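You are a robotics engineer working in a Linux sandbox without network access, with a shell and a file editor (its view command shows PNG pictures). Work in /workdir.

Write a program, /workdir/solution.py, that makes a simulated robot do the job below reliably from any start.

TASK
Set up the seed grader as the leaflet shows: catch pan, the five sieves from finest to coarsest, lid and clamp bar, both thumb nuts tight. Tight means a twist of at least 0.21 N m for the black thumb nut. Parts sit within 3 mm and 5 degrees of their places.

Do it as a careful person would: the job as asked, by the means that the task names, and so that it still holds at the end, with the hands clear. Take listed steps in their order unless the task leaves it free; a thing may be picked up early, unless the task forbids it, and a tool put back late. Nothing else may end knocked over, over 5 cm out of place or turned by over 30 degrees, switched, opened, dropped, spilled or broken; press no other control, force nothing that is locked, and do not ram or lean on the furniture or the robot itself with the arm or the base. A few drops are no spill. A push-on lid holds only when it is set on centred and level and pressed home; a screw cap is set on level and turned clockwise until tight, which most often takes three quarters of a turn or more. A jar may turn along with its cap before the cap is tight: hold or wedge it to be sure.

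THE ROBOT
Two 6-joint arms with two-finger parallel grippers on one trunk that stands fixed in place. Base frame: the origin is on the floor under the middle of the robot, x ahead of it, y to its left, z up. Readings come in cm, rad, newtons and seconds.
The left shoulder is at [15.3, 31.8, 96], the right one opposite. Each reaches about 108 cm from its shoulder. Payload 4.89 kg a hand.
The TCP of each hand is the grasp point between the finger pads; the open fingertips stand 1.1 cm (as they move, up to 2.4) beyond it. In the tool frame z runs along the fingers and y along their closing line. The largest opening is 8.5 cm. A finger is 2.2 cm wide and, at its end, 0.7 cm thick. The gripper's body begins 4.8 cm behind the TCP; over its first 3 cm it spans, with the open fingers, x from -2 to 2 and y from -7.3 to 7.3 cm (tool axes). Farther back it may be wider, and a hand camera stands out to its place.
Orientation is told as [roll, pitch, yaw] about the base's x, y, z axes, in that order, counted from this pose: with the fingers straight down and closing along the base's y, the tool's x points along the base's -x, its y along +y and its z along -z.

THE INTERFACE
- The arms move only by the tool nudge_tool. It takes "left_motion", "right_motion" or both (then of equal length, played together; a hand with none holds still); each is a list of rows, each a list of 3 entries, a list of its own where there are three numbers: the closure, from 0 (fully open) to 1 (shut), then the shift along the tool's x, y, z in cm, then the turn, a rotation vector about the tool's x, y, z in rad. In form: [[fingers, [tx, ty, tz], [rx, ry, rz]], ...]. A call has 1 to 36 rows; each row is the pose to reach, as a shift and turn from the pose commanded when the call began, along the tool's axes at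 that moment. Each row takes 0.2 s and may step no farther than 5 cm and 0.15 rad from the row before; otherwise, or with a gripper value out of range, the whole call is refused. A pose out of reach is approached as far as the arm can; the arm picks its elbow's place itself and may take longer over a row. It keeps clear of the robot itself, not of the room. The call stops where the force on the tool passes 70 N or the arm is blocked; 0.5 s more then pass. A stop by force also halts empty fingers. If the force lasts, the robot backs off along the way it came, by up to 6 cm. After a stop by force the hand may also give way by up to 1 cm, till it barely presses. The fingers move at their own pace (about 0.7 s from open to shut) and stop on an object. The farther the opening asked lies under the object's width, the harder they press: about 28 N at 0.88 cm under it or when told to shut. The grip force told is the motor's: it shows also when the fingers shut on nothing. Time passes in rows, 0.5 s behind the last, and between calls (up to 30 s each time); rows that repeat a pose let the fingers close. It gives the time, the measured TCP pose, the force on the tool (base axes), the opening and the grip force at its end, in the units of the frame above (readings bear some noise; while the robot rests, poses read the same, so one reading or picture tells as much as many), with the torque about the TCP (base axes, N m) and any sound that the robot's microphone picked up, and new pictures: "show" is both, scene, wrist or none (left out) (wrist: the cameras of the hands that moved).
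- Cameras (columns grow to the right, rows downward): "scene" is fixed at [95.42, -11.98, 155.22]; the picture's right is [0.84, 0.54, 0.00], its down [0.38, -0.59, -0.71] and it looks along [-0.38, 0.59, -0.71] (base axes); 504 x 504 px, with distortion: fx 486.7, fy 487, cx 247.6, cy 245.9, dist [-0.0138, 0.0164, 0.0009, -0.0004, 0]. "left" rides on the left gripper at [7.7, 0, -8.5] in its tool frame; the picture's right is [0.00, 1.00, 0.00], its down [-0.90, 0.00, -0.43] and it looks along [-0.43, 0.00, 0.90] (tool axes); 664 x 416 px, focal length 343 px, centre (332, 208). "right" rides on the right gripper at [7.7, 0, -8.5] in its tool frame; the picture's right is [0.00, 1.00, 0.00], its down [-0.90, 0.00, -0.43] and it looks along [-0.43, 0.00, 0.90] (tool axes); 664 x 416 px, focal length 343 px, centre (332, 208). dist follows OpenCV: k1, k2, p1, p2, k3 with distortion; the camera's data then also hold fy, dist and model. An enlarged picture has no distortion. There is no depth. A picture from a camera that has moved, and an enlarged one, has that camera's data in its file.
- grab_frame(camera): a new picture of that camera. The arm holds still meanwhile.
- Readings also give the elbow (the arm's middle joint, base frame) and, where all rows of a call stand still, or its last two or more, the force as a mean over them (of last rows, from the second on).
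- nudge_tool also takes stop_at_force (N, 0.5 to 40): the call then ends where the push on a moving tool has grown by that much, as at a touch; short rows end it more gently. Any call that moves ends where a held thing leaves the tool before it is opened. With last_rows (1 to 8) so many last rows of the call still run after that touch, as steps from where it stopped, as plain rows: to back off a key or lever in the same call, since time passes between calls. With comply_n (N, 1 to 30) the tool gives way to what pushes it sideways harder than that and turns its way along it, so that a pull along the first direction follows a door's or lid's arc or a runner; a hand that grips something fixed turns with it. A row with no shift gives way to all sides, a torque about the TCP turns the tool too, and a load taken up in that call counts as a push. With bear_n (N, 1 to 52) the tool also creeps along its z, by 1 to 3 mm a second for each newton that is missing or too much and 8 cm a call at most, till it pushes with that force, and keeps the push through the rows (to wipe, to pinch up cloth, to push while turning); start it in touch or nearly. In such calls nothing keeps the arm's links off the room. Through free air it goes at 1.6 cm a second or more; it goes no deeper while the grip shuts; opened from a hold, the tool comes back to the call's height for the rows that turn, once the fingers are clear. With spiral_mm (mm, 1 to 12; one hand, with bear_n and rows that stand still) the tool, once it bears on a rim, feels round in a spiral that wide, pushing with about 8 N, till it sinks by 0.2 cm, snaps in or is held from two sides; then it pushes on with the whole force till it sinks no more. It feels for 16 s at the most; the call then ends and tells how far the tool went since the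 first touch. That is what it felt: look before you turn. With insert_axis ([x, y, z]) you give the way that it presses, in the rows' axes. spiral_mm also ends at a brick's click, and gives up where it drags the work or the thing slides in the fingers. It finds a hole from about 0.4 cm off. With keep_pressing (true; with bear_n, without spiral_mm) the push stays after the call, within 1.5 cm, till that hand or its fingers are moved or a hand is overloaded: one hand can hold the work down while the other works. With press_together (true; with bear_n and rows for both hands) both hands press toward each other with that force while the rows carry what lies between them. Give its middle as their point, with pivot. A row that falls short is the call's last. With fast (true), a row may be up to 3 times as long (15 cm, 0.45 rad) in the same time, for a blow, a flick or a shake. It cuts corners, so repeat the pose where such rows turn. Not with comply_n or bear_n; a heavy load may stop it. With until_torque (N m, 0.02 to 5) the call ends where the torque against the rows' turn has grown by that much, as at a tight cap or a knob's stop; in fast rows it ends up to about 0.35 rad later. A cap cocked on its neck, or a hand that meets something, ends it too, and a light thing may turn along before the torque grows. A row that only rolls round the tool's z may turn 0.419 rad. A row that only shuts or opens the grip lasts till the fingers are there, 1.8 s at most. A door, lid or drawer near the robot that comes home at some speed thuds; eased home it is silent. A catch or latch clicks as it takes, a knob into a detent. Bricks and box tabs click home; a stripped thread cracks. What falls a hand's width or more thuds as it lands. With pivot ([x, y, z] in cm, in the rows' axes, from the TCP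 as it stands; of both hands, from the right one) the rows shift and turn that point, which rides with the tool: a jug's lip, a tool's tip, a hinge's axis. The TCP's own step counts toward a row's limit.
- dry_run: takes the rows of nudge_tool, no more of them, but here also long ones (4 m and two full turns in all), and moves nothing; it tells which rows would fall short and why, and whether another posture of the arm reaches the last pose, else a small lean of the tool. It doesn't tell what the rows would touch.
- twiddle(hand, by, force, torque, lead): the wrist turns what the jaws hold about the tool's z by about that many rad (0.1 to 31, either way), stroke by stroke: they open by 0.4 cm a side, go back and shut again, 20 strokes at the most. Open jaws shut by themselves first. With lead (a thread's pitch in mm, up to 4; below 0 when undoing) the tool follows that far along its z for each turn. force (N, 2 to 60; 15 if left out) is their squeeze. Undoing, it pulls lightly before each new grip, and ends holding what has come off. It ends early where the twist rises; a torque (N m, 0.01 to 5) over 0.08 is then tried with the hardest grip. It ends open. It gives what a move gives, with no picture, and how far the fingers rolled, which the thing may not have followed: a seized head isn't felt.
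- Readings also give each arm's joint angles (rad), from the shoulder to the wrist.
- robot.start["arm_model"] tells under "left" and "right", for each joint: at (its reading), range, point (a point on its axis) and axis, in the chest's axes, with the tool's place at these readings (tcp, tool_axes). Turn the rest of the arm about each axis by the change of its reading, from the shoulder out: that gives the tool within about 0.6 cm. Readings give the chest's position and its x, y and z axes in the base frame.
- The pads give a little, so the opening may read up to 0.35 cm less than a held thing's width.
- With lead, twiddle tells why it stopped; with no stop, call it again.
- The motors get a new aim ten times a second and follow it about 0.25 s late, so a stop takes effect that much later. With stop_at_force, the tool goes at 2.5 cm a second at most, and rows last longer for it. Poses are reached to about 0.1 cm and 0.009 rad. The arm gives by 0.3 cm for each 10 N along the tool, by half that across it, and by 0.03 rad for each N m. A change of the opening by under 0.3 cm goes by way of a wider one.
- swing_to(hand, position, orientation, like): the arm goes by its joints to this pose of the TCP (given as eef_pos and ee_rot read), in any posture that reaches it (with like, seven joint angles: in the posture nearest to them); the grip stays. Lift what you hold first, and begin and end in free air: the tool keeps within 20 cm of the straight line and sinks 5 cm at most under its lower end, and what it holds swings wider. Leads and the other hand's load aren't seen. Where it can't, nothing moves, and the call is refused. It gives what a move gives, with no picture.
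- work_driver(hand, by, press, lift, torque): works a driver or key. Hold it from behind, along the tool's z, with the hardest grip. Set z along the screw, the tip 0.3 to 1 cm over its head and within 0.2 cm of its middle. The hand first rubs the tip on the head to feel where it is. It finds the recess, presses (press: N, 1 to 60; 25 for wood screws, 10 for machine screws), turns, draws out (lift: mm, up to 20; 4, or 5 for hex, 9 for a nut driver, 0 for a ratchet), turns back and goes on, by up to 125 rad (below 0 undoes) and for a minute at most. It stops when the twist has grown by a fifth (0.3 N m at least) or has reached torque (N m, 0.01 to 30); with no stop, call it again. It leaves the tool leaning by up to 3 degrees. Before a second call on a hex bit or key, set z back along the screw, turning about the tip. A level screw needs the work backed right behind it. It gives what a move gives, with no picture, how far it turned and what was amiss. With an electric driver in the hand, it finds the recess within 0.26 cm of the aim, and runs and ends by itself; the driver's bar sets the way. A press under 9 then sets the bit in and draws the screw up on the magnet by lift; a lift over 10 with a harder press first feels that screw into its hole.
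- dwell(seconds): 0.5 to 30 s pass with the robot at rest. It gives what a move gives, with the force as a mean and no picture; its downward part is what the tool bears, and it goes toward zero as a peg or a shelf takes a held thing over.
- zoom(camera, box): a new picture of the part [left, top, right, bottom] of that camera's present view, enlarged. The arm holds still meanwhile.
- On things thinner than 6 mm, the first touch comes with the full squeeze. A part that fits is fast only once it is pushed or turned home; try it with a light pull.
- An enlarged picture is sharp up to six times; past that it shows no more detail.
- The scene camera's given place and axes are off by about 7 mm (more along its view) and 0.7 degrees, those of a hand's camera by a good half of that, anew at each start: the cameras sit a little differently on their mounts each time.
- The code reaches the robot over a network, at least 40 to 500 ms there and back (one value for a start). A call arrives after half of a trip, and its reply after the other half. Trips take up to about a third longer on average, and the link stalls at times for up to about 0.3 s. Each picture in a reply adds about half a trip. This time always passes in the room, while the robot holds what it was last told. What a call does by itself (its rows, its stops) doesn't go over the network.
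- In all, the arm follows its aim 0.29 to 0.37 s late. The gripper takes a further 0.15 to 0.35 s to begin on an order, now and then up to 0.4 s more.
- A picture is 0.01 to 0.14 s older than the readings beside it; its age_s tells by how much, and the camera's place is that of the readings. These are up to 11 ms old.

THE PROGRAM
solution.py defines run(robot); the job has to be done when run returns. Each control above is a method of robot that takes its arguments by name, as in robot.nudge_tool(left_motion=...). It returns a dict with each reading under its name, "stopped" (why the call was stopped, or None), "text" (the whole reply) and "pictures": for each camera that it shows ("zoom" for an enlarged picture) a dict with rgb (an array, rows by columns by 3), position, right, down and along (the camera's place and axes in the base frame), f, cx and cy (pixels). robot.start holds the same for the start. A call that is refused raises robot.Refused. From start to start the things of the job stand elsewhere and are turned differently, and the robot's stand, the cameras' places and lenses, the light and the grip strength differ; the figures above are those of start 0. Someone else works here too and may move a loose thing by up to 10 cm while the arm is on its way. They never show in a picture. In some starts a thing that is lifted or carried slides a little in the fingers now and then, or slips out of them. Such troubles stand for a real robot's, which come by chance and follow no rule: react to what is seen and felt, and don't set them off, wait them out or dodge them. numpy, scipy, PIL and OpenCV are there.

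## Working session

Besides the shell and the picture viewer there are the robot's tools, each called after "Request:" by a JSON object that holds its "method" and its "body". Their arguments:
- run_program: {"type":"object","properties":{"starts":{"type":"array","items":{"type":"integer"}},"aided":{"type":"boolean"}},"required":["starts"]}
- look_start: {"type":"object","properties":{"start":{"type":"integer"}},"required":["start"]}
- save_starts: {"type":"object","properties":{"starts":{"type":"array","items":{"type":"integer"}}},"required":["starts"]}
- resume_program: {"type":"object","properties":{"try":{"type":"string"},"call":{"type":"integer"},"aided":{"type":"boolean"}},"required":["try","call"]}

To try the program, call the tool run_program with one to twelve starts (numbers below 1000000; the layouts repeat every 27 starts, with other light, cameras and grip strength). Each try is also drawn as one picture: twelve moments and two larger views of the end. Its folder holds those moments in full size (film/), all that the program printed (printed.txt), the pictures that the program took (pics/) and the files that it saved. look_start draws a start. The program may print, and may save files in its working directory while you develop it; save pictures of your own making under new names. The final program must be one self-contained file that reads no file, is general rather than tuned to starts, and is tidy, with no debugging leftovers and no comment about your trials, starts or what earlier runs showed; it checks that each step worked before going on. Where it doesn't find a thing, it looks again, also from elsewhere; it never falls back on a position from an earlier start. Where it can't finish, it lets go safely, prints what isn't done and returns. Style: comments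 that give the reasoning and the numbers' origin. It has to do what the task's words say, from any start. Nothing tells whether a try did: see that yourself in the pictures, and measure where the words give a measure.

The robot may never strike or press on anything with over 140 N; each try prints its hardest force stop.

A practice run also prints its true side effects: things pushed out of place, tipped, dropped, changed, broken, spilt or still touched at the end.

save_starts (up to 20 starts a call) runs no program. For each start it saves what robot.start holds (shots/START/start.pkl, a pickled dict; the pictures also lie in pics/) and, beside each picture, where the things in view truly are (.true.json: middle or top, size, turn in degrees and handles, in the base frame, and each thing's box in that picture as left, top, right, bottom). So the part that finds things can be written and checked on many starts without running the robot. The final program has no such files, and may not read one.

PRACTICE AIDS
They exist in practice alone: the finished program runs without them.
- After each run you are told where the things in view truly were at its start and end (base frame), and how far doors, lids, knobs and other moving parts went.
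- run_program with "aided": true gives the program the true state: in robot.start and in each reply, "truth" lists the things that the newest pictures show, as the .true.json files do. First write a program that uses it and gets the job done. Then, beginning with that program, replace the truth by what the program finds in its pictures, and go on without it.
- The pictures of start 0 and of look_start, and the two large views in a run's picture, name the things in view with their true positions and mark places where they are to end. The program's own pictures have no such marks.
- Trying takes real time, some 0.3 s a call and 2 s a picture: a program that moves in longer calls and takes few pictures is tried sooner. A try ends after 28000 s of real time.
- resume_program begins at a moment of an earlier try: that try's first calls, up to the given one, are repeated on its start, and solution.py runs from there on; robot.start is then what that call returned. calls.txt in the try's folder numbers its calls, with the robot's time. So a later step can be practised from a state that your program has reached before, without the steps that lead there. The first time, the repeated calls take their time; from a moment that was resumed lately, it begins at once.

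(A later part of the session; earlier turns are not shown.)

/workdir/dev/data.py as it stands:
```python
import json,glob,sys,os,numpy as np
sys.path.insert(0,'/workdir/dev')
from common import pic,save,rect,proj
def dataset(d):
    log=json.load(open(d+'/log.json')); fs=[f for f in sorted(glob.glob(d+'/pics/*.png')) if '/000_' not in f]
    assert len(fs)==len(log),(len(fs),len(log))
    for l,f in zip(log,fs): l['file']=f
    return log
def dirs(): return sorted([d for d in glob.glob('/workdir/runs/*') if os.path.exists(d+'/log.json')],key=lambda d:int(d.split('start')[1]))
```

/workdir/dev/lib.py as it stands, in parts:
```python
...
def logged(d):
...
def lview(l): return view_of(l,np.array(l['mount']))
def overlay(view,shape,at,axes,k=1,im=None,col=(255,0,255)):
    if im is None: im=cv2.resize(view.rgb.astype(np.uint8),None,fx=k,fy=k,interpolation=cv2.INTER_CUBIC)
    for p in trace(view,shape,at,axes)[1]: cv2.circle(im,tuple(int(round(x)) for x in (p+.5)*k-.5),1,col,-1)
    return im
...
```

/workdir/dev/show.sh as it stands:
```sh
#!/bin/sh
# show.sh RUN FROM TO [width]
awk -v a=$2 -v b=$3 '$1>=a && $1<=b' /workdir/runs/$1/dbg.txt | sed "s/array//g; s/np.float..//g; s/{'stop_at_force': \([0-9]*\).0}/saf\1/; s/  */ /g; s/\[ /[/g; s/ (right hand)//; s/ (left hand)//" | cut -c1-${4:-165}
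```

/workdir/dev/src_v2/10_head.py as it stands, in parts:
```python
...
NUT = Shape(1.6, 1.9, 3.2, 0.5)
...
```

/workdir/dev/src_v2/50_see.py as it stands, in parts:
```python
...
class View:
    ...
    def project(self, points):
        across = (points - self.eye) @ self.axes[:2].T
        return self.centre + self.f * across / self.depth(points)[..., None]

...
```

```bash
cd /workdir && cat > dev/t.py <<'EOF'
from lib import *
ims=[]
L=logged('/workdir/runs/027_start10')
for l in L:
    if l['n'] in (329,331):
        v=lview(l); n,at,ax,p=l['held']; im=overlay(v,NUT,at,ax,2); c=(v.project(at)*2).astype(int); ims.append(cv2.resize(im[c[1]-200:c[1]+140,c[0]-170:c[0]+170],(400,400)))
L=logged('/workdir/runs/027_start25'); k=0
for l in L:
    if l['n']>277 and l['cam']!='scene' and k<4:
        t=[x for x in l['truth'] if 'nut' in x['name'] and x['centre'][0]>80]
        if not t: continue
        k+=1; print(l['n'],t,np.array(l['poses']['right']))
        v=lview(l); c=v.project(np.array(t[0]['centre'])).astype(int); im=np.pad(v.rgb.astype(np.uint8),((60,60),(60,60),(0,0)))[c[1]:c[1]+120,c[0]:c[0]+120]; ims.append(cv2.resize(im,(400,400),interpolation=cv2.INTER_CUBIC))
while len(ims)<6: ims.append(ims[0]*0)
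cv2.imwrite('/workdir/dev/t.png',np.vstack([np.hstack(ims[:3]),np.hstack(ims[3:6])])[...,::-1])
EOF
python3 dev/t.py; dev/show.sh 027_start25 277 305 170 | cut -c1-170
```

```text
284 [{'name': 'black thumb nut', 'centre': [87.1, -31.4, 74.9], 'yaw': -61.0, 'tilt': 180, 'foot_top_z': [74.0, 75.9]}] [ 87.82 -16.4  108.2   -0.    -0.17  -0.52]
286 [{'name': 'black thumb nut', 'centre': [87.1, -31.4, 74.9], 'yaw': -61.0, 'tilt': 180, 'foot_top_z': [74.0, 75.9]}] [ 83.07 -30.3   96.03  -0.     0.01  -0.17]
288 [{'name': 'black thumb nut', 'centre': [87.1, -31.4, 74.9], 'yaw': -61.0, 'tilt': 180, 'foot_top_z': [74.0, 75.9]}] [ 85.38 -28.9   96.07   0.    -0.01  -1.92]
291 [{'name': 'black thumb nut', 'centre': [87.1, -31.4, 74.9], 'yaw': -61.0, 'tilt': 180, 'foot_top_z': [74.0, 75.9]}] [ 85.03 -32.26  96.15   0.    -0.     1.75]
277 TROUBLE the first nut slipped out of the fingers
277 r t 662.6 9 [84.49 -30.69 96.44 0. 0.47 -2.36] e [0. 0. 0.] F [0. -0.5 0.4] T [0. -0.01 0.03] g 2.19 stopped in row 9: the held thing left the tool; the commanded pos
278 r t 670.3 35 [43.96 -42.01 112.13 0. 0.01 -0. ] e [-0.04 -0.01 0.13] F [0.2 1.3 1.5] T [0.02 -0.01 0. ] g 2.19 
282 notice {}
282 notice {}
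282 notice {}
282 notice {}
283 r t 681.1 28 [87.82 -16.4 108.2 -0. -0.17 -0.52] e [-0.11 -0.02 -0.05] F [-0.4 0.1 -0.1] T [-0.04 0.04 0.01] g 2.19 
284 SEAT clamp bar 0.02 (([0.01, -0.02, 0. ]), (0.72)) true [-0.09 -0.05 0. ] 0 stand (([0.01, -0.02]), (-0.3), (0.72)) true (([-0.09, -0.05]), (0.5))
285 r t 684.5 12 [83.07 -30.3 96.03 -0. 0.01 -0.17] e [-0. -0.13 -0.04] F [0.1 0.6 0.1] T [-0.02 0. -0.02] g 2.19 
286 notice {}
287 r t 690.7 22 [85.38 -28.9 96.07 0. -0.01 -1.92] e [-0.02 -0.08 -0. ] F [-0.8 -0.3 -0.7] T [0.01 0. 0.02] g 2.19 
288 notice {'second nut': ([62.57, -34.28])}
290 r t 702.3 45 [85.03 -32.26 96.15 0. -0. 1.75] e [-0.08 -0.06 0.08] F [-0.3 -0.1 1. ] T [-0.01 -0.03 0.03] g 2.19 
291 notice {'second nut': ([62.54, -34.3 ])}
292 r t 709.2 25 [43.94 -42.06 112.06 -0. 0. 0. ] e [-0.06 -0.06 0.06] F [0. 0.1 -0.2] T [0.01 0. 0.02] g 2.19 
294 l t 719.2 43 [74.29 -28.56 93.44 -0. -0.43 -0.17] e [0.24 0.02 0.18] F [0.2 -0.5 0.3] T [0.04 0.04 0. ] g 8.52 
295 notice {}
296 l t 722.6 7 [74.13 -24.17 92.31 -0. -0.52 -0.52] e [0.2 0.02 0.07] F [0. 1. -0.2] T [0.01 -0.01 -0.03] g 8.52 
297 notice {}
298 l t 727.3 14 [68. -21.82 90.97 -0.01 -0.33 -1.34] e [0.25 0.09 0.15] F [0.4 0.6 -0.5] T [-0.03 0.01 0. ] g 8.52 
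299 l t 733.8 29 [73.51 -17.36 90.81 0. 0.46 -2.85] e [0.22 0.04 0. ] F [-0.1 0.3 0. ] T [0.01 -0.01 0. ] g 8.52 
300 l t 736.1 8 [75.62 -28.75 94.16 0. 0.52 -3.31] e [0.19 0.07 0.17] F [0.5 -1.2 -0.6] T [0. 0. -0.02] g 8.52 
301 notice {'second nut': ([62.56, -34.31])}
303 l t 748.0 47 [44. 41.94 111.95 -0. 0. -0. ] e [0. -0.06 -0.05] F [0.3 0. 0.4] T [0.02 -0.03 -0.03] g 8.52 
```

View /workdir/dev/t.png

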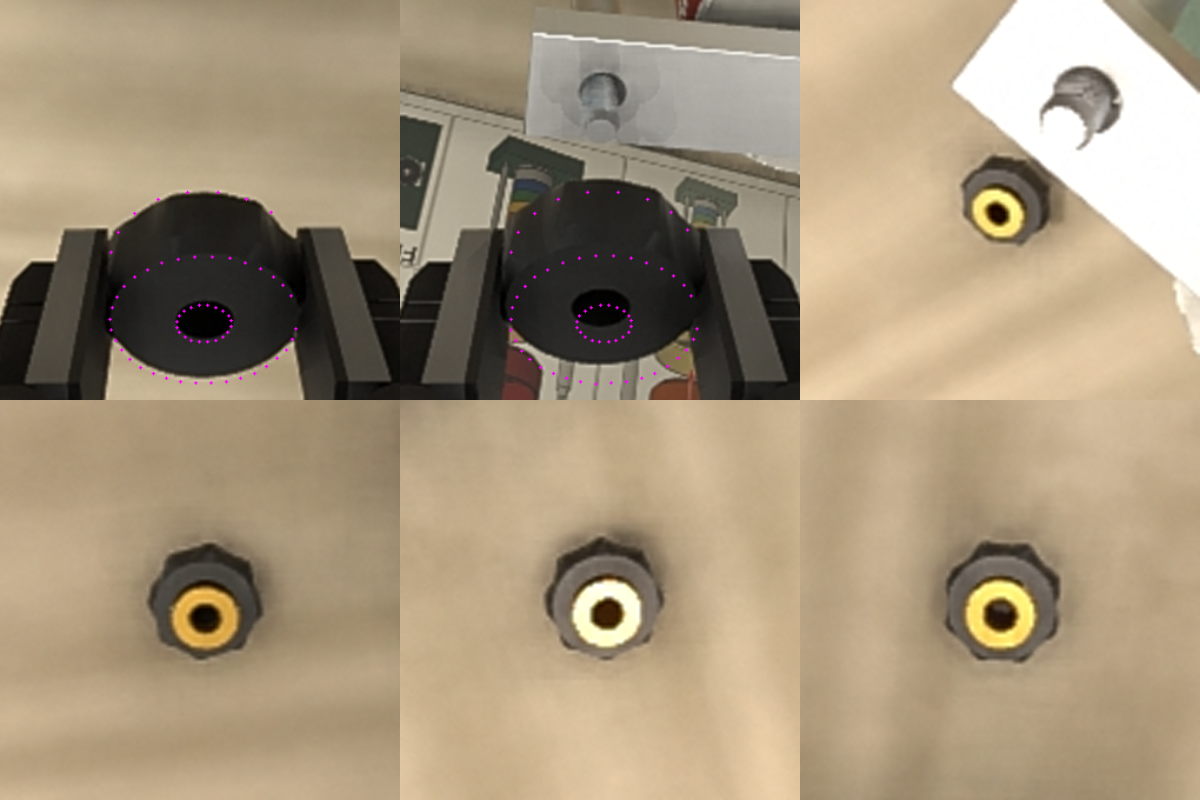

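```bash
cd /workdir && grep -h -A2 TWISTS runs/027_start{12,13,3,19,5,7}/dbg.txt | grep -v "  [lr] t \|TIGHTEN\|SEAT" | sed 's/  */ /g; s/0\././g' | cut -c1-330; n=$(grep -m1 "TWISTS" runs/027_start12/dbg.txt | awk '{print $1}'); dev/show.sh 027_start12 $((n-38)) $((n)) 150 | cut -d' ' -f1,5-
```

```text
381 TWISTS [ .23 .25 .1 .09 .2 .11 .02 -.06 .07 .14 .05 .21 .29 .24 .18 .09 .02 .21 .37 .47 .5 .48]
--
455 TWISTS [.14 .12 .16 .29 .2 .44 .55 .27]
--
425 TWISTS [.22 .24 .36 .24 .36 .54]
--
550 TWISTS [.14 .24 .24 .12 .15 .16 .13 .03 .19 .33 .28 .23 .25 .24 .16 .1 .08 .17 .37 .48 .24 .5 .43]
--
784 TWISTS [ .22 .2 .27 .33 .28 .37 .31 .22 .23 .19 .15 .21 .2 .39 .27 .21 .19 .19 .24 .09 .07 .09 .03 .25 .2 .33 .35 .24 .26 .22 .11 .23 .15
 .12 .01 .15 .23 .22 .16 .14 .14 -.03 .31 .37 .41 .22 .17 .21 .23 .24 .21 .16 .14 . .18 .32 .42 .31 .25 .26 .24]
--
879 TWISTS [ .26 .17 .18 .05 -.05 .25 .44 .35 .23 .22 .21 .11 .25 .22 .13 .15 -.02 .21 .38 .32 .23 .22 .28 .2 .28 .23 .09 .21 .15 -.05 .27 .26 .34
 .25 .18 .2 .28 .23 .21 .07 .09 .03 .25 .34 .28 .33 .24 .23 .27 .31 .21 .16 .14 .09 .05 .23 .34 .25 .39 .26]
--
933 TWISTS [.24 .27 .16 .13 .16 .03 .08 .26 .41 .4 .16 .25 .31 .29 .22 .16 .14 .08 . .15 .35 .35 .31 .23 .34 .3 ]
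--
1026 TWISTS [ .16 .3 .12 .12 .11 .07 .1 .07 -.06 .14 .19 .18 .24 .38 .45 .31 .3 ]
--
433 TWISTS [.14 .09 .13 .19 .17 .17 .27 .28 .42 .42 .43]
--
533 TWISTS [.11 .11 .19 .34 .35 .35 .48 .34]
--
306 TWISTS []
--
393 TWISTS [.19 .16 .29 .31 .24 .29 .45 .56]
--
474 TWISTS [.12 .16 .19 .2 .25 .12 .38 .51 .51]
--
516 TWISTS [ .19 .23 .24 .29 .37 .21 .32 .22 .15 .2 .12 .06 .25 .22 .25 .18 .18 .09 .07 .07 .26 .3 .33 .23 .33 .3 .22 .23 .18 .2 .15 .1 -.01
 .24 .36 .31 .46 .26 .24]
--
526 TWISTS []
--
564 TWISTS [ .01 .04 .04 .04 .02 .03 -.01 .05 .06 .05 .06 .04]
344 40 [65.26 65.88 100.64 -0. -0. -1.41] e [0.04 -0.01 0.02] F [1. 3. -0.1] T [-0.04 0.28 0.02] g 3.11 {'until_torque': 0.25} 
345 1 [65.22 65.83 100.6 0.01 -0. -1.41] e [0. -0.06 -0.02] F [0.2 -0.5 0.7] T [0.05 -0.03 0.01] g 4.61 
347 34 [65.34 65.91 100.67 -0. 0. 2.59] e [0.09 0.01 -0.01] F [0.5 0.8 0.3] T [-0.03 0. 0.01] g 4.61 saf7 
348 1 [65.29 65.87 100.69 0. 0. 2.59] e [-0. -0.04 0.01] F [-1.5 -2.5 -0.2] T [-0.03 -0.01 0. ] g 3.19 
349 2 [65.29 65.87 100.69 0. 0. 2.59] e [-0. -0.04 0.01] F [-2.4 -1.9 1.2] T [-0.02 0.04 -0.01] g 3.19 
350 1 [65.29 65.87 100.69 0. 0. 2.59] e [0.02 -0.01 -0.01] F [2.5 -2.9 0.1] T [-0.05 0.02 -0.02] g 3.19 
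351 40 [65.21 65.88 100.63 0. 0. 0.75] e [0. 0. 0.] F [1.4 -1. -0.4] T [0.19 0.1 -0.24] g 3.19 {'until_torque': 0.25} stopped in row 19: the
352 4 [65.21 65.88 100.62 0. 0. 0.72] e [0. 0. -0.01] F [-0.5 0.8 1.4] T [0.01 0. 0.23] g 3.19 
353 4 [65.21 65.88 100.6 0. 0. 0.67] e [0. 0. -0.03] F [-2. 0.6 0.1] T [0.03 0.01 0.25] g 3.19 
354 4 [65.2 65.88 100.59 0. 0. 0.62] e [-0.01 0. -0.04] F [1.6 -1.5 -0.4] T [0.1 0.03 0.1 ] g 3.19 
355 4 [65.2 65.85 100.61 0. 0. 0.57] e [-0.01 -0.03 -0.02] F [0.1 0.1 -0.1] T [0.31 0.18 0.09] g 3.19 
356 4 [65.19 65.85 100.6 0. 0. 0.52] e [-0.02 -0.03 -0.03] F [-1.2 0.1 0.4] T [0.25 0.19 0.2 ] g 3.19 
357 4 [65.19 65.85 100.59 0. 0. 0.47] e [-0.02 -0.03 -0.04] F [0.3 -1.4 -0.5] T [0.12 0.11 0.11] g 3.19 
358 4 [65.18 65.85 100.58 0. 0. 0.42] e [-0.03 -0.03 -0.05] F [0.7 -0.6 0. ] T [-0.07 -0.01 0.02] g 3.15 
359 4 [65.18 65.86 100.57 0. 0. 0.36] e [-0.03 -0.02 -0.06] F [0.7 -1.1 1.3] T [0.16 0.12 -0.06] g 3.15 
360 4 [65.15 65.87 100.54 0. 0.01 0.32] e [-0.06 -0.01 -0.09] F [-2.5 3.4 0. ] T [0.25 0.19 0.07] g 3.12 
361 4 [65.15 65.88 100.54 0. 0.01 0.27] e [-0.06 0. -0.09] F [0.9 -1.1 -0.2] T [0.06 0.05 0.14] g 3.11 
362 4 [65.14 65.89 100.55 0. 0.01 0.22] e [-0.07 0.01 -0.08] F [0.2 -0.4 -0.3] T [0.41 0.07 0.05] g 3.11 
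363 4 [65.15 65.89 100.56 0. 0.01 0.18] e [-0.06 0.01 -0.07] F [0.6 -1.8 -0.1] T [0.3 0.02 0.21] g 3.11 
364 1 [65.14 65.88 100.66 0. 0.01 0.17] e [-0.07 0. 0.03] F [-0.1 0.2 0.5] T [-0.03 0.01 0.01] g 4.61 
365 21 [65.28 65.86 100.65 0. 0. 2.61] e [0.03 -0.04 0.01] F [-0.4 0.1 -0.1] T [-0.01 0. -0.01] g 4.61 saf7 
366 1 [65.28 65.86 100.66 0. 0. 2.61] e [0.02 -0.02 0.01] F [1. 0.8 0.3] T [0.12 -0.19 0.07] g 3.2 
367 40 [65.29 65.86 100.66 0. 0. 2.59] e [0. 0. 0.] F [0.4 0. 0.1] T [0. -0.03 -0.37] g 3.2 {'until_torque': 0.25} stopped in row 2: the tor
368 4 [65.28 65.86 100.65 0. 0. 2.56] e [-0.01 0. -0.01] F [-0.6 -0.5 0.2] T [0.15 -0.12 0.29] g 3.2 
369 4 [65.28 65.86 100.65 0. 0. 2.51] e [-0.01 0. -0.01] F [-1.9 -1.5 2.1] T [0.05 0.08 0.24] g 3.2 
370 4 [65.27 65.86 100.65 0. 0. 2.46] e [-0.02 0. -0.01] F [1.8 1.2 0.1] T [-0.15 0.08 0.18] g 3.2 
371 4 [65.27 65.86 100.65 0. 0. 2.41] e [-0.02 0. -0.01] F [0.2 -0.3 0.1] T [0.18 -0.15 0.09] g 3.17 
372 4 [65.27 65.86 100.65 0. -0. 2.36] e [-0.02 0. -0.01] F [0.9 1.8 -0.3] T [-0.2 0.1 0.02] g 3.13 
373 4 [65.26 65.86 100.65 0. -0. 2.31] e [-0.03 0. -0.01] F [-1.1 -0.1 -0.5] T [0.16 -0.12 0.21] g 3.13 
374 4 [65.26 65.86 100.66 0. -0. 2.26] e [-0.03 0. 0. ] F [0. -0.7 0.4] T [-0.12 0.2 0.37] g 3.09 
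375 4 [65.26 65.87 100.65 0. -0. 2.22] e [-0.03 0.01 -0.01] F [0.7 0.7 0.5] T [0.14 -0.16 0.47] g 3.12 
376 4 [65.25 65.87 100.65 0. -0. 2.17] e [-0.04 0.01 -0.01] F [-2.8 -1.5 0.3] T [-0.08 0.01 0.5 ] g 3.12 
377 4 [65.25 65.87 100.65 0. -0. 2.12] e [-0.04 0.01 -0.01] F [0.2 0.8 -0.5] T [-0.14 0.31 0.48] g 3.12 
378 1 [65.25 65.87 100.65 0. -0. 2.11] e [-0.04 0.01 -0.01] F [-0.6 0. 0.1] T [0.01 0.04 0. ] g 4.59 
379 11 [65.38 65.9 104.84 0. -0. 2.1 ] e [0.09 0.04 -0.02] F [0.3 -0.5 0.1] T [-0.01 0.06 -0.01] g 4.59 saf7 
380 6 [64.07 66.62 109.43 -0. -0. 2.44] e [-0.02 -0.08 0.07] F [-0.5 0.8 0.1] T [0.01 0.03 0. ] g 4.59 
381 0.46 (([-0.24, 0.39, 0. ]), (0.67)) true [-0.24 0.34 -0.05] 0 stand (([0.72, 0.07]), (5.2), (0.33)) true (([0.54, 0.37]), (5.0))
381 0.1 0.09 0.2 0.11 0.02 -0.06 0.07 0.14 0.05 0.21 0.29 0.24 0.18 0.09 0.02 0.21 0.37 0.47 0.5 0.48]
381
```

```bash
cd /workdir; wc -l src/*.py dev/*.py; cat build.sh; cat src/10_head.py src/20_kin.py
```

```text
    93 src/10_head.py
   257 src/20_kin.py
   139 src/30_hand.py
   284 src/40_plan.py
   241 src/50_see.py
   170 src/60_find.py
   183 src/70_eyes.py
   392 src/80_job.py
    54 dev/base0.py
    31 dev/common.py
     9 dev/data.py
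    52 dev/data_run.py
    93 dev/debug.py
     9 dev/ed.py
     7 dev/extra.py
    24 dev/feas.py
    17 dev/feas2.py
    54 dev/lib.py
    50 dev/mech.py
    13 dev/mech_run.py
    14 dev/mech_run2.py
    14 dev/mech_run3.py
    49 dev/mock.py
     7 dev/mont.py
    16 dev/one.py
    14 dev/rep_run.py
    58 dev/stub.py
    15 dev/t.py
    43 dev/t_cal.py
    21 dev/t_col.py
    13 dev/t_col2.py
    22 dev/t_det.py
    13 dev/t_det2.py
    17 dev/t_det3.py
    39 dev/t_dim.py
     8 dev/t_h.py
    19 dev/t_h2.py
    28 dev/t_id.py
    29 dev/t_int.py
    16 dev/t_leaf.py
    11 dev/t_leaf2.py
    18 dev/t_plan.py
    19 dev/t_plan2.py
     9 dev/t_show.py
    10 dev/tile.py
  2694 total
#!/bin/sh
cd /workdir; if [ "$1" = final ]; then cat src/*.py > solution.py; else cat src/*.py dev/debug.py $1 > solution.py; fi; python3 -m py_compile solution.py; python3 -m pyflakes solution.py 2>/dev/null | head; wc -l solution.py
"""Sets up the seed grader: catch pan, five sieves, lid, clamp bar and two thumb nuts.

Lengths are in cm, angles in rad, forces in N.  A pose is [x, y, z, roll, pitch, yaw] of the
TCP, as the robot reads it.  Pitch leans the hand about the fingers' closing line, so the pads
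stay upright and a part can be held level by a leaning hand.  That matters, because the stand
is often too far away for a hand that points straight down.
"""
from collections import namedtuple
from functools import lru_cache
from itertools import combinations

import cv2
import numpy as np
from scipy.optimize import least_squares
from scipy.sparse.csgraph import dijkstra
from scipy.spatial.transform import Rotation

# ------------------------------------------------------------------------------------------
# The grader's sizes, measured in enlarged pictures and by touch
# ------------------------------------------------------------------------------------------
TABLE = 74.0                    # height of the bench top
BASE_HALF = (8.5, 5.75)         # the stand's base, along and across the line of its rods
BASE_TOP = TABLE + 4.4
ROD_OFFSET = 6.2                # from the stand's middle; the bar's holes match
ROD_RADIUS = 0.6
ROD_TOP = TABLE + 25.2
THREAD_RADIUS, THREAD_LENGTH = 0.4, 2.5
THREAD_START = ROD_TOP - 0.65   # a nut slides down this far before its thread takes
NUT_HOME = TABLE + 23.75        # and is tight here, on the bar
BAR_HALF = (7.8, 1.3)
LEAFLET_WIDTH, LEAFLET_HEIGHT, LEAFLET_LEAN = 42.0, 26.5, 0.52
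NESTING = 0.6                   # a sieve's foot goes this deep into the dish below

# radius: half the outline; width: where it is gripped; low: the pads stay this far above the
# part's underside, clear of the bench, of the rim it nests in, or of the lid's plate.
Shape = namedtuple('Shape', 'radius height width low')
DISH = Shape(3.9, 3.2, 7.8, 0.95)
LID = Shape(3.9, 2.4, 2.7, 1.1)
BAR = Shape(7.9, 1.2, 2.6, 0.2)
NUT = Shape(1.6, 1.9, 3.2, 0.5)
STAND = Shape(10.3, 5.0, 11.5, 0.0)

# In the leaflet's order; the meshes are 0.5, 1, 2, 3 and 5 mm.  level: the height of the seated
# part's underside; rod: which rod it goes on, 0 for the middle.
Part = namedtuple('Part', 'shape level rod')
PARTS = {name: Part(DISH, BASE_TOP + index * (DISH.height - NESTING), 0)
         for index, name in enumerate(('catch pan', 'blue sieve', 'green sieve', 'yellow sieve',
                                       'orange sieve', 'red sieve'))}
PARTS.update({'lid': Part(LID, TABLE + 20.0, 0), 'clamp bar': Part(BAR, TABLE + 22.6, 0),
              'first nut': Part(NUT, THREAD_START, 1), 'second nut': Part(NUT, THREAD_START, -1)})
NUTS = [name for name, part in PARTS.items() if part.shape is NUT]

HOVER = 1.2                     # a part is brought in this high, in case it slides in the fingers
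LOOK_LIFT = 6.5                 # a part is looked at from this far above its holding pose

UP = np.array([0.0, 0.0, 1.0])


class Trouble(Exception):
    """A step did not work out; the message says what was seen or felt."""


def heading(angle):
    """Level unit vector(s) at that angle from the base's x."""
    angle = np.asarray(angle, float)
    return np.stack([np.cos(angle), np.sin(angle), np.zeros_like(angle)], -1)


def wrap(angle, period=2 * np.pi):
    return (angle + period / 2) % period - period / 2


def norm(v):
    return np.linalg.norm(v, axis=-1)


def unit(v):
    return v / np.maximum(norm(v), 1e-9)[..., None]


def dot(a, b):
    return (a * b).sum(-1)


def turned(vector):
    return Rotation.from_rotvec(vector).as_matrix()


def grid(*axes):
    """All combinations of the given values, one to a row."""
    return np.stack(np.meshgrid(*axes, indexing='ij'), -1).reshape(-1, len(axes)).astype(float)


# ------------------------------------------------------------------------------------------
# The robot's shape and reach
# ------------------------------------------------------------------------------------------
# Link lengths as robot.start["arm_model"] gives them.
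SIDES = {'left': 1.0, 'right': -1.0}
UPPER_ARM, FOREARM, WRIST_ASIDE, WRIST_LINK, WRIST_TO_TCP = 42.5, 39.2, 13.4, 10.0, 24.2
ROLL_LIMIT = 2.93               # the last joint stops at 3.05
SPARE_REACH = 0.35              # keeps the elbow bent by 0.18 rad, off its singular posture
FULL_GAP = 8.5
FINGERS_DOWN = np.diag([-1.0, 1.0, -1.0])


def shoulder(side):
    return np.array([6.0, 42.0 * SIDES[side], 96.0])


def parking(side):
    """Where an idle hand waits: drawn in before its shoulder, higher than all on the bench."""
    return np.append(shoulder(side) + (38.0, 0.0, 16.0), np.zeros(3))


def tool_axes(poses):
    """The tool's x, y and z as columns."""
    return Rotation.from_euler('xyz', np.asarray(poses)[..., 3:]).as_matrix() @ FINGERS_DOWN


def shifted(poses, by):
    by = np.asarray(by, float)
    return np.asarray(poses, float) + np.concatenate([by, np.zeros_like(by)], -1)


Posture = namedtuple('Posture', 'spare roll yaw joints')


def posture(side, poses):
    """Inverse kinematics with the elbow up and the wrist outward, as the arms stand at first.

    Gives the reach to spare, the last joint's angle, the yaw counted on the way that this
    joint can go, and the corners of the arm from the elbow to the tool's flange.
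    """
    poses = np.atleast_2d(poses)
    sign, origin, axes = SIDES[side], shoulder(side), tool_axes(poses)
    tool_x, tool_z = axes[:, :, 0], axes[:, :, 2]
    wrist = poses[:, :3] - WRIST_TO_TCP * tool_z - origin
    pan = (np.arctan2(wrist[:, 1], wrist[:, 0])
           + sign * np.arcsin(np.minimum(WRIST_ASIDE / norm(wrist[:, :2]), 1.0)))
    ahead, aside = heading(pan), heading(pan + np.pi / 2)
    link = unit(np.cross(tool_z, aside))
    bend = wrist - WRIST_LINK * link
    out, up = dot(bend, ahead), bend[:, 2]
    span = np.hypot(out, up)
    rise = np.arctan2(up, out) + np.arccos(np.clip(
        (UPPER_ARM ** 2 + span ** 2 - FOREARM ** 2) / (2 * UPPER_ARM * span), -1, 1))
    elbow = UPPER_ARM * (np.cos(rise)[:, None] * ahead + np.sin(rise)[:, None] * UP)
    roll = np.arctan2(dot(np.cross(link, tool_x), tool_z), -dot(link, tool_x))
    # The joint housings stand out 2 cm beyond the points where their axes cross.
    joints = np.stack([elbow, bend + sign * WRIST_ASIDE * aside,
                       bend + sign * (WRIST_ASIDE + 2) * aside, bend, bend - 2 * link,
                       wrist + link, wrist + 10 * tool_z], 1) + origin
    # Nearer than 22 cm to the shoulder's axis the hand would meet the upper arm.
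    spare = np.minimum(UPPER_ARM + FOREARM - span, out - 22.0)
    return Posture(spare, roll, pan + roll + wrap(poses[:, 5] - pan - roll), joints)


def linkage_angle(gap):
    """The fingers swing on 5.75 cm links; this gives tips 1.1 to 2.4 cm beyond the TCP."""
    return np.arccos((gap / 2 - 0.57) / 5.75)


def fingertip(gap):
    return 5.75 * np.sin(linkage_angle(gap)) - 3.31


def balls(centres, radius):
    centres = np.reshape(centres, (-1, 3))
    return np.column_stack([centres, np.full(len(centres), radius)])


@lru_cache(maxsize=None)
def gripper_balls(gap):
    """The gripper as balls (x, y, z, radius) in the tool frame, drawn from its pictures."""
    y, tip, swing = gap / 2, fingertip(gap), linkage_angle(gap) - 1.005
    crank = (3.06 + 3.18 * np.cos(swing), -8.31 + 3.18 * np.sin(swing))
    members = [((y + 0.35, tip - 0.35), (y + 0.35, tip - 3.4), 0.75, 0.35),    # pad
               ((y + 1.0, tip - 1.0), (y + 2.8, tip - 4.8), 0.4, 0.35),        # its back
               ((y + 2.55, tip - 5.05), crank, 0.8, 0.65),                     # outer link
               ((y + 0.75, tip - 4.4), (1.3, -7.7), 1.35, 0.65)]               # inner link
    parts = [balls(np.linspace((sx * x, sy * a[0], a[1]), (sx * x, sy * b[0], b[1]), 7), radius)
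             for a, b, x, radius in members for sx in (-1, 1) for sy in (-1, 1)]
    parts += [balls(grid([0], [-3.6, -1.2, 1.2, 3.6], [-8.0]), 1.7),           # body
              balls(grid([0], [-1, 1], [-6.3]), 1.6),
              balls(grid([0], [0], [-10.8, -13.0]), 3.9),
              balls(grid([-4.5], [-0.9, 0.9], [-11.3, -10.1, -9.0]), 1.2),     # box on its back
              balls(grid([8.1], [-0.5, 0.5], [-9.9]), 1.9),                    # camera
              balls([(4.5, 0, -11.7), (6.0, 0, -11.0)], 1.1)]                  # its stalk
    return np.vstack(parts)


def part_balls(shape, at, axes):
    """A part's outer wall as balls, given the middle of its underside and its axes."""
    if shape is BAR:
        centres = grid(np.linspace(-7.3, 7.3, 15), [-0.8, 0.8], [0.6])
    else:
        rim = heading(np.arange(24) * np.pi / 12) * (shape.radius - 0.55)
        centres = np.vstack([rim + z * UP for z in np.linspace(0.6, shape.height - 0.6, 3)])
    return balls(at + centres @ axes.T, 0.65)


def robot_balls(side, poses, tool):
    """Centres (poses x balls x 3) and radii of an arm that carries the balls `tool`."""
    poses = np.atleast_2d(poses)
    joints = posture(side, poses).joints
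    arm = np.concatenate([np.linspace(joints[:, i], joints[:, i + 1], count + 1, axis=1)[:, 1:]
                          for i, count in enumerate((12, 1, 5, 1, 4, 3))], 1)
    hand = poses[:, None, :3] + tool[:, :3] @ tool_axes(poses).transpose(0, 2, 1)
    # The links are 4 to 4.4 cm in radius; the rest covers the arm model's 0.6 cm.
    radii = np.concatenate([np.full(arm.shape[1] - 3, 5.2), np.full(3, 4.2), tool[:, 3]])
    return np.concatenate([arm, hand], 1), radii


class Room:
    """What an arm has to keep clear of, as upright cylinders and boxes."""

    def __init__(self):
        self.cylinders, self.boxes = [], []

    def add_cylinder(self, at, radius, top, bottom=TABLE):
        self.cylinders.append((at[0], at[1], radius, top, bottom))

    def add_box(self, centre, axes, half):
        self.boxes.append(tuple(np.asarray(a, np.float32) for a in (centre, axes, half)))

    def add_block(self, at, yaw, half, top, bottom=TABLE):
        self.add_box((at[0], at[1], (top + bottom) / 2), turned(yaw * UP),
                     (*half, (top - bottom) / 2))

    def distance(self, points):
        """From each point to the nearest obstacle; 0 within one."""
        points = np.asarray(points, np.float32)
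        x, y, z = np.moveaxis(points, -1, 0).copy()
        least = np.full(x.shape, 1e4, np.float32)
        for cx, cy, radius, top, bottom in np.array(self.cylinders, np.float32):
            beside = np.maximum(np.sqrt((x - cx) ** 2 + (y - cy) ** 2) - radius, 0)
            beyond = np.maximum(np.maximum(z - top, bottom - z), 0)
            least = np.minimum(least, beside ** 2 + beyond ** 2)
        for centre, axes, half in self.boxes:
            least = np.minimum(least, sum(
                np.maximum(abs(x * a[0] + y * a[1] + z * a[2] - centre @ a) - h, 0) ** 2
                for a, h in zip(axes.T, half)))
        return np.sqrt(least)

    def clearance(self, side, poses, tool):
        """Free room round the arm at each pose; -9 where it can't take the pose."""
        poses = np.atleast_2d(poses)
        arm = posture(side, poses)
        can = (arm.spare > SPARE_REACH) & (abs(arm.roll) < ROLL_LIMIT)
        result = np.full(len(poses), -9.0)
        if can.any():
            centres, radii = robot_balls(side, poses[can], tool)
            # The bench's height is well known, so the fingertips may come close to it.
            over_bench = 10 * (centres[..., 2] - radii - TABLE)
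            other_hand = norm(centres[..., :2] - parking(side)[:2] * (1, -1)) - 14.0
            free = np.minimum(self.distance(centres), other_hand) - radii
            result[can] = np.minimum(free, over_bench).min(1)
        return result


# ------------------------------------------------------------------------------------------
# Ways through the room
# ------------------------------------------------------------------------------------------
FREE = 1.5                      # clearance of quick moves; tighter places are crept through
OPEN_AIR = 2.6                  # more than the gripper has anywhere between the rods
CRUISE = TABLE + 9.0            # lowest TCP on a way: what it holds passes over small things
POSE_WEIGHTS = np.array([1, 1, 1, 15, 15, 6.0])     # cm that a rad counts for in a way's length


def between(a, b, step, turn):
    """Poses from a (left out) to b, at most `step` and `turn` apart."""
    count = max(norm(b[:3] - a[:3]) / step, abs(b[3:] - a[3:]).sum() / turn, 1)
    return np.linspace(a, b, int(np.ceil(count)) + 1)[1:]


def way_out(clearance, pose):
    """Corners of a way from a tight place, such as between the rods, to open air, or None.

    Straight rays are sent out, in place and turn at once, as far as they keep a given clearance
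    or at least get no tighter.  If none gets out, longer ones start from the most promising ends.
    """
    here = clearance(pose)[0]
    if here >= OPEN_AIR:
        return [pose]
    random = np.random.default_rng(0)
    plain = shifted(np.zeros(6), [UP, *heading(np.arange(36) * np.pi / 18)])
    for least in (1.2, 0.8, 0.5, 0.3, 0.15):
        ways, widest = [[pose]], np.array([here])
        for length in (12, 22, 32, 35, 35, 35):
            parent = random.integers(len(ways), size=300)
            ends, widest = np.array([way[-1] for way in ways])[parent], widest[parent]
            steps = random.normal(size=ends.shape) * random.choice([0.1, 1], ends.shape)
            steps[:, 2], steps[:, 3], steps[:len(plain)] = abs(steps[:, 2]), 0, plain
            steps = 0.6 * unit(steps) / POSE_WEIGHTS
            alive, merit = np.arange(len(ends)), np.full(len(ends), -np.inf)
            while len(alive):
                room = clearance(ends[alive] + steps[alive])
                passable = room >= np.clip(widest[alive] - 0.1, -2, least)
                alive, room = alive[passable], room[passable]
                ends[alive] += steps[alive]
                if (room >= OPEN_AIR).any():
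                    best = alive[room.argmax()]
                    return ways[parent[best]] + [ends[best]]
                gone = norm((ends[alive] - pose) * POSE_WEIGHTS)
                merit[alive], widest[alive] = room + 0.15 * gone, np.maximum(widest[alive], room)
                alive = alive[gone < length]
            best = np.argsort(-merit)[:25]
            ways, widest = [ways[parent[i]] + [ends[i]] for i in best], widest[best]
    return None


def find_way(side, clearance, start, goal, toll):
    """Corners of a short free way between two poses in free air, or None.

    A lazy roadmap: the cheapest chain through some trial poses is checked, its first blocked
    leg is struck out, and so on.  `toll` gives the cost of a cm at each place.
    """
    random = np.random.default_rng(0)
    for count, spread in ((60, 7.0), (160, 14.0)):
        lifts = [shifted(end, up * UP + back * unit((shoulder(side) - end[:3]) * (1, 1, 0)))
                 for end in (start, goal) for up in (0, 4, 9, 16, 24) for back in (0, 8, 16)
                 if up or back]
        trials = start + random.random((count, 1)) * (goal - start)
        trials += random.normal(size=(count, 6)) * spread * (1, 1, 1, 0, 0.02, 0.03)
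        trials = np.vstack([lifts, trials])
        trials[:, 2] = np.maximum(trials[:, 2], CRUISE)
        nodes = np.vstack([start, goal, trials[clearance(trials) >= FREE + 0.5]])
        nodes[:, 5] = posture(side, nodes).yaw
        legs = nodes[None] - nodes[:, None]
        tolls = np.mean([toll(nodes[:, None, :3] + t * legs[..., :3]) for t in (0.2, 0.5, 0.8)], 0)
        cost = norm(legs * POSE_WEIGHTS) * tolls + 3.0
        free = set()
        for _ in range(1200):
            total, before = dijkstra(cost, indices=0, return_predecessors=True)
            if not np.isfinite(total[1]):
                break
            chain = [1]
            while chain[0]:
                chain.insert(0, before[chain[0]])
            for a, b in zip(chain, chain[1:]):
                if (a, b) not in free:
                    if clearance(between(nodes[a], nodes[b], 1.5, 0.08)).min() < FREE - 0.1:
                        cost[a, b] = cost[b, a] = np.inf
                        break
                    free.add((a, b))
            else:
                return list(nodes[chain[1:]])
    return None
```

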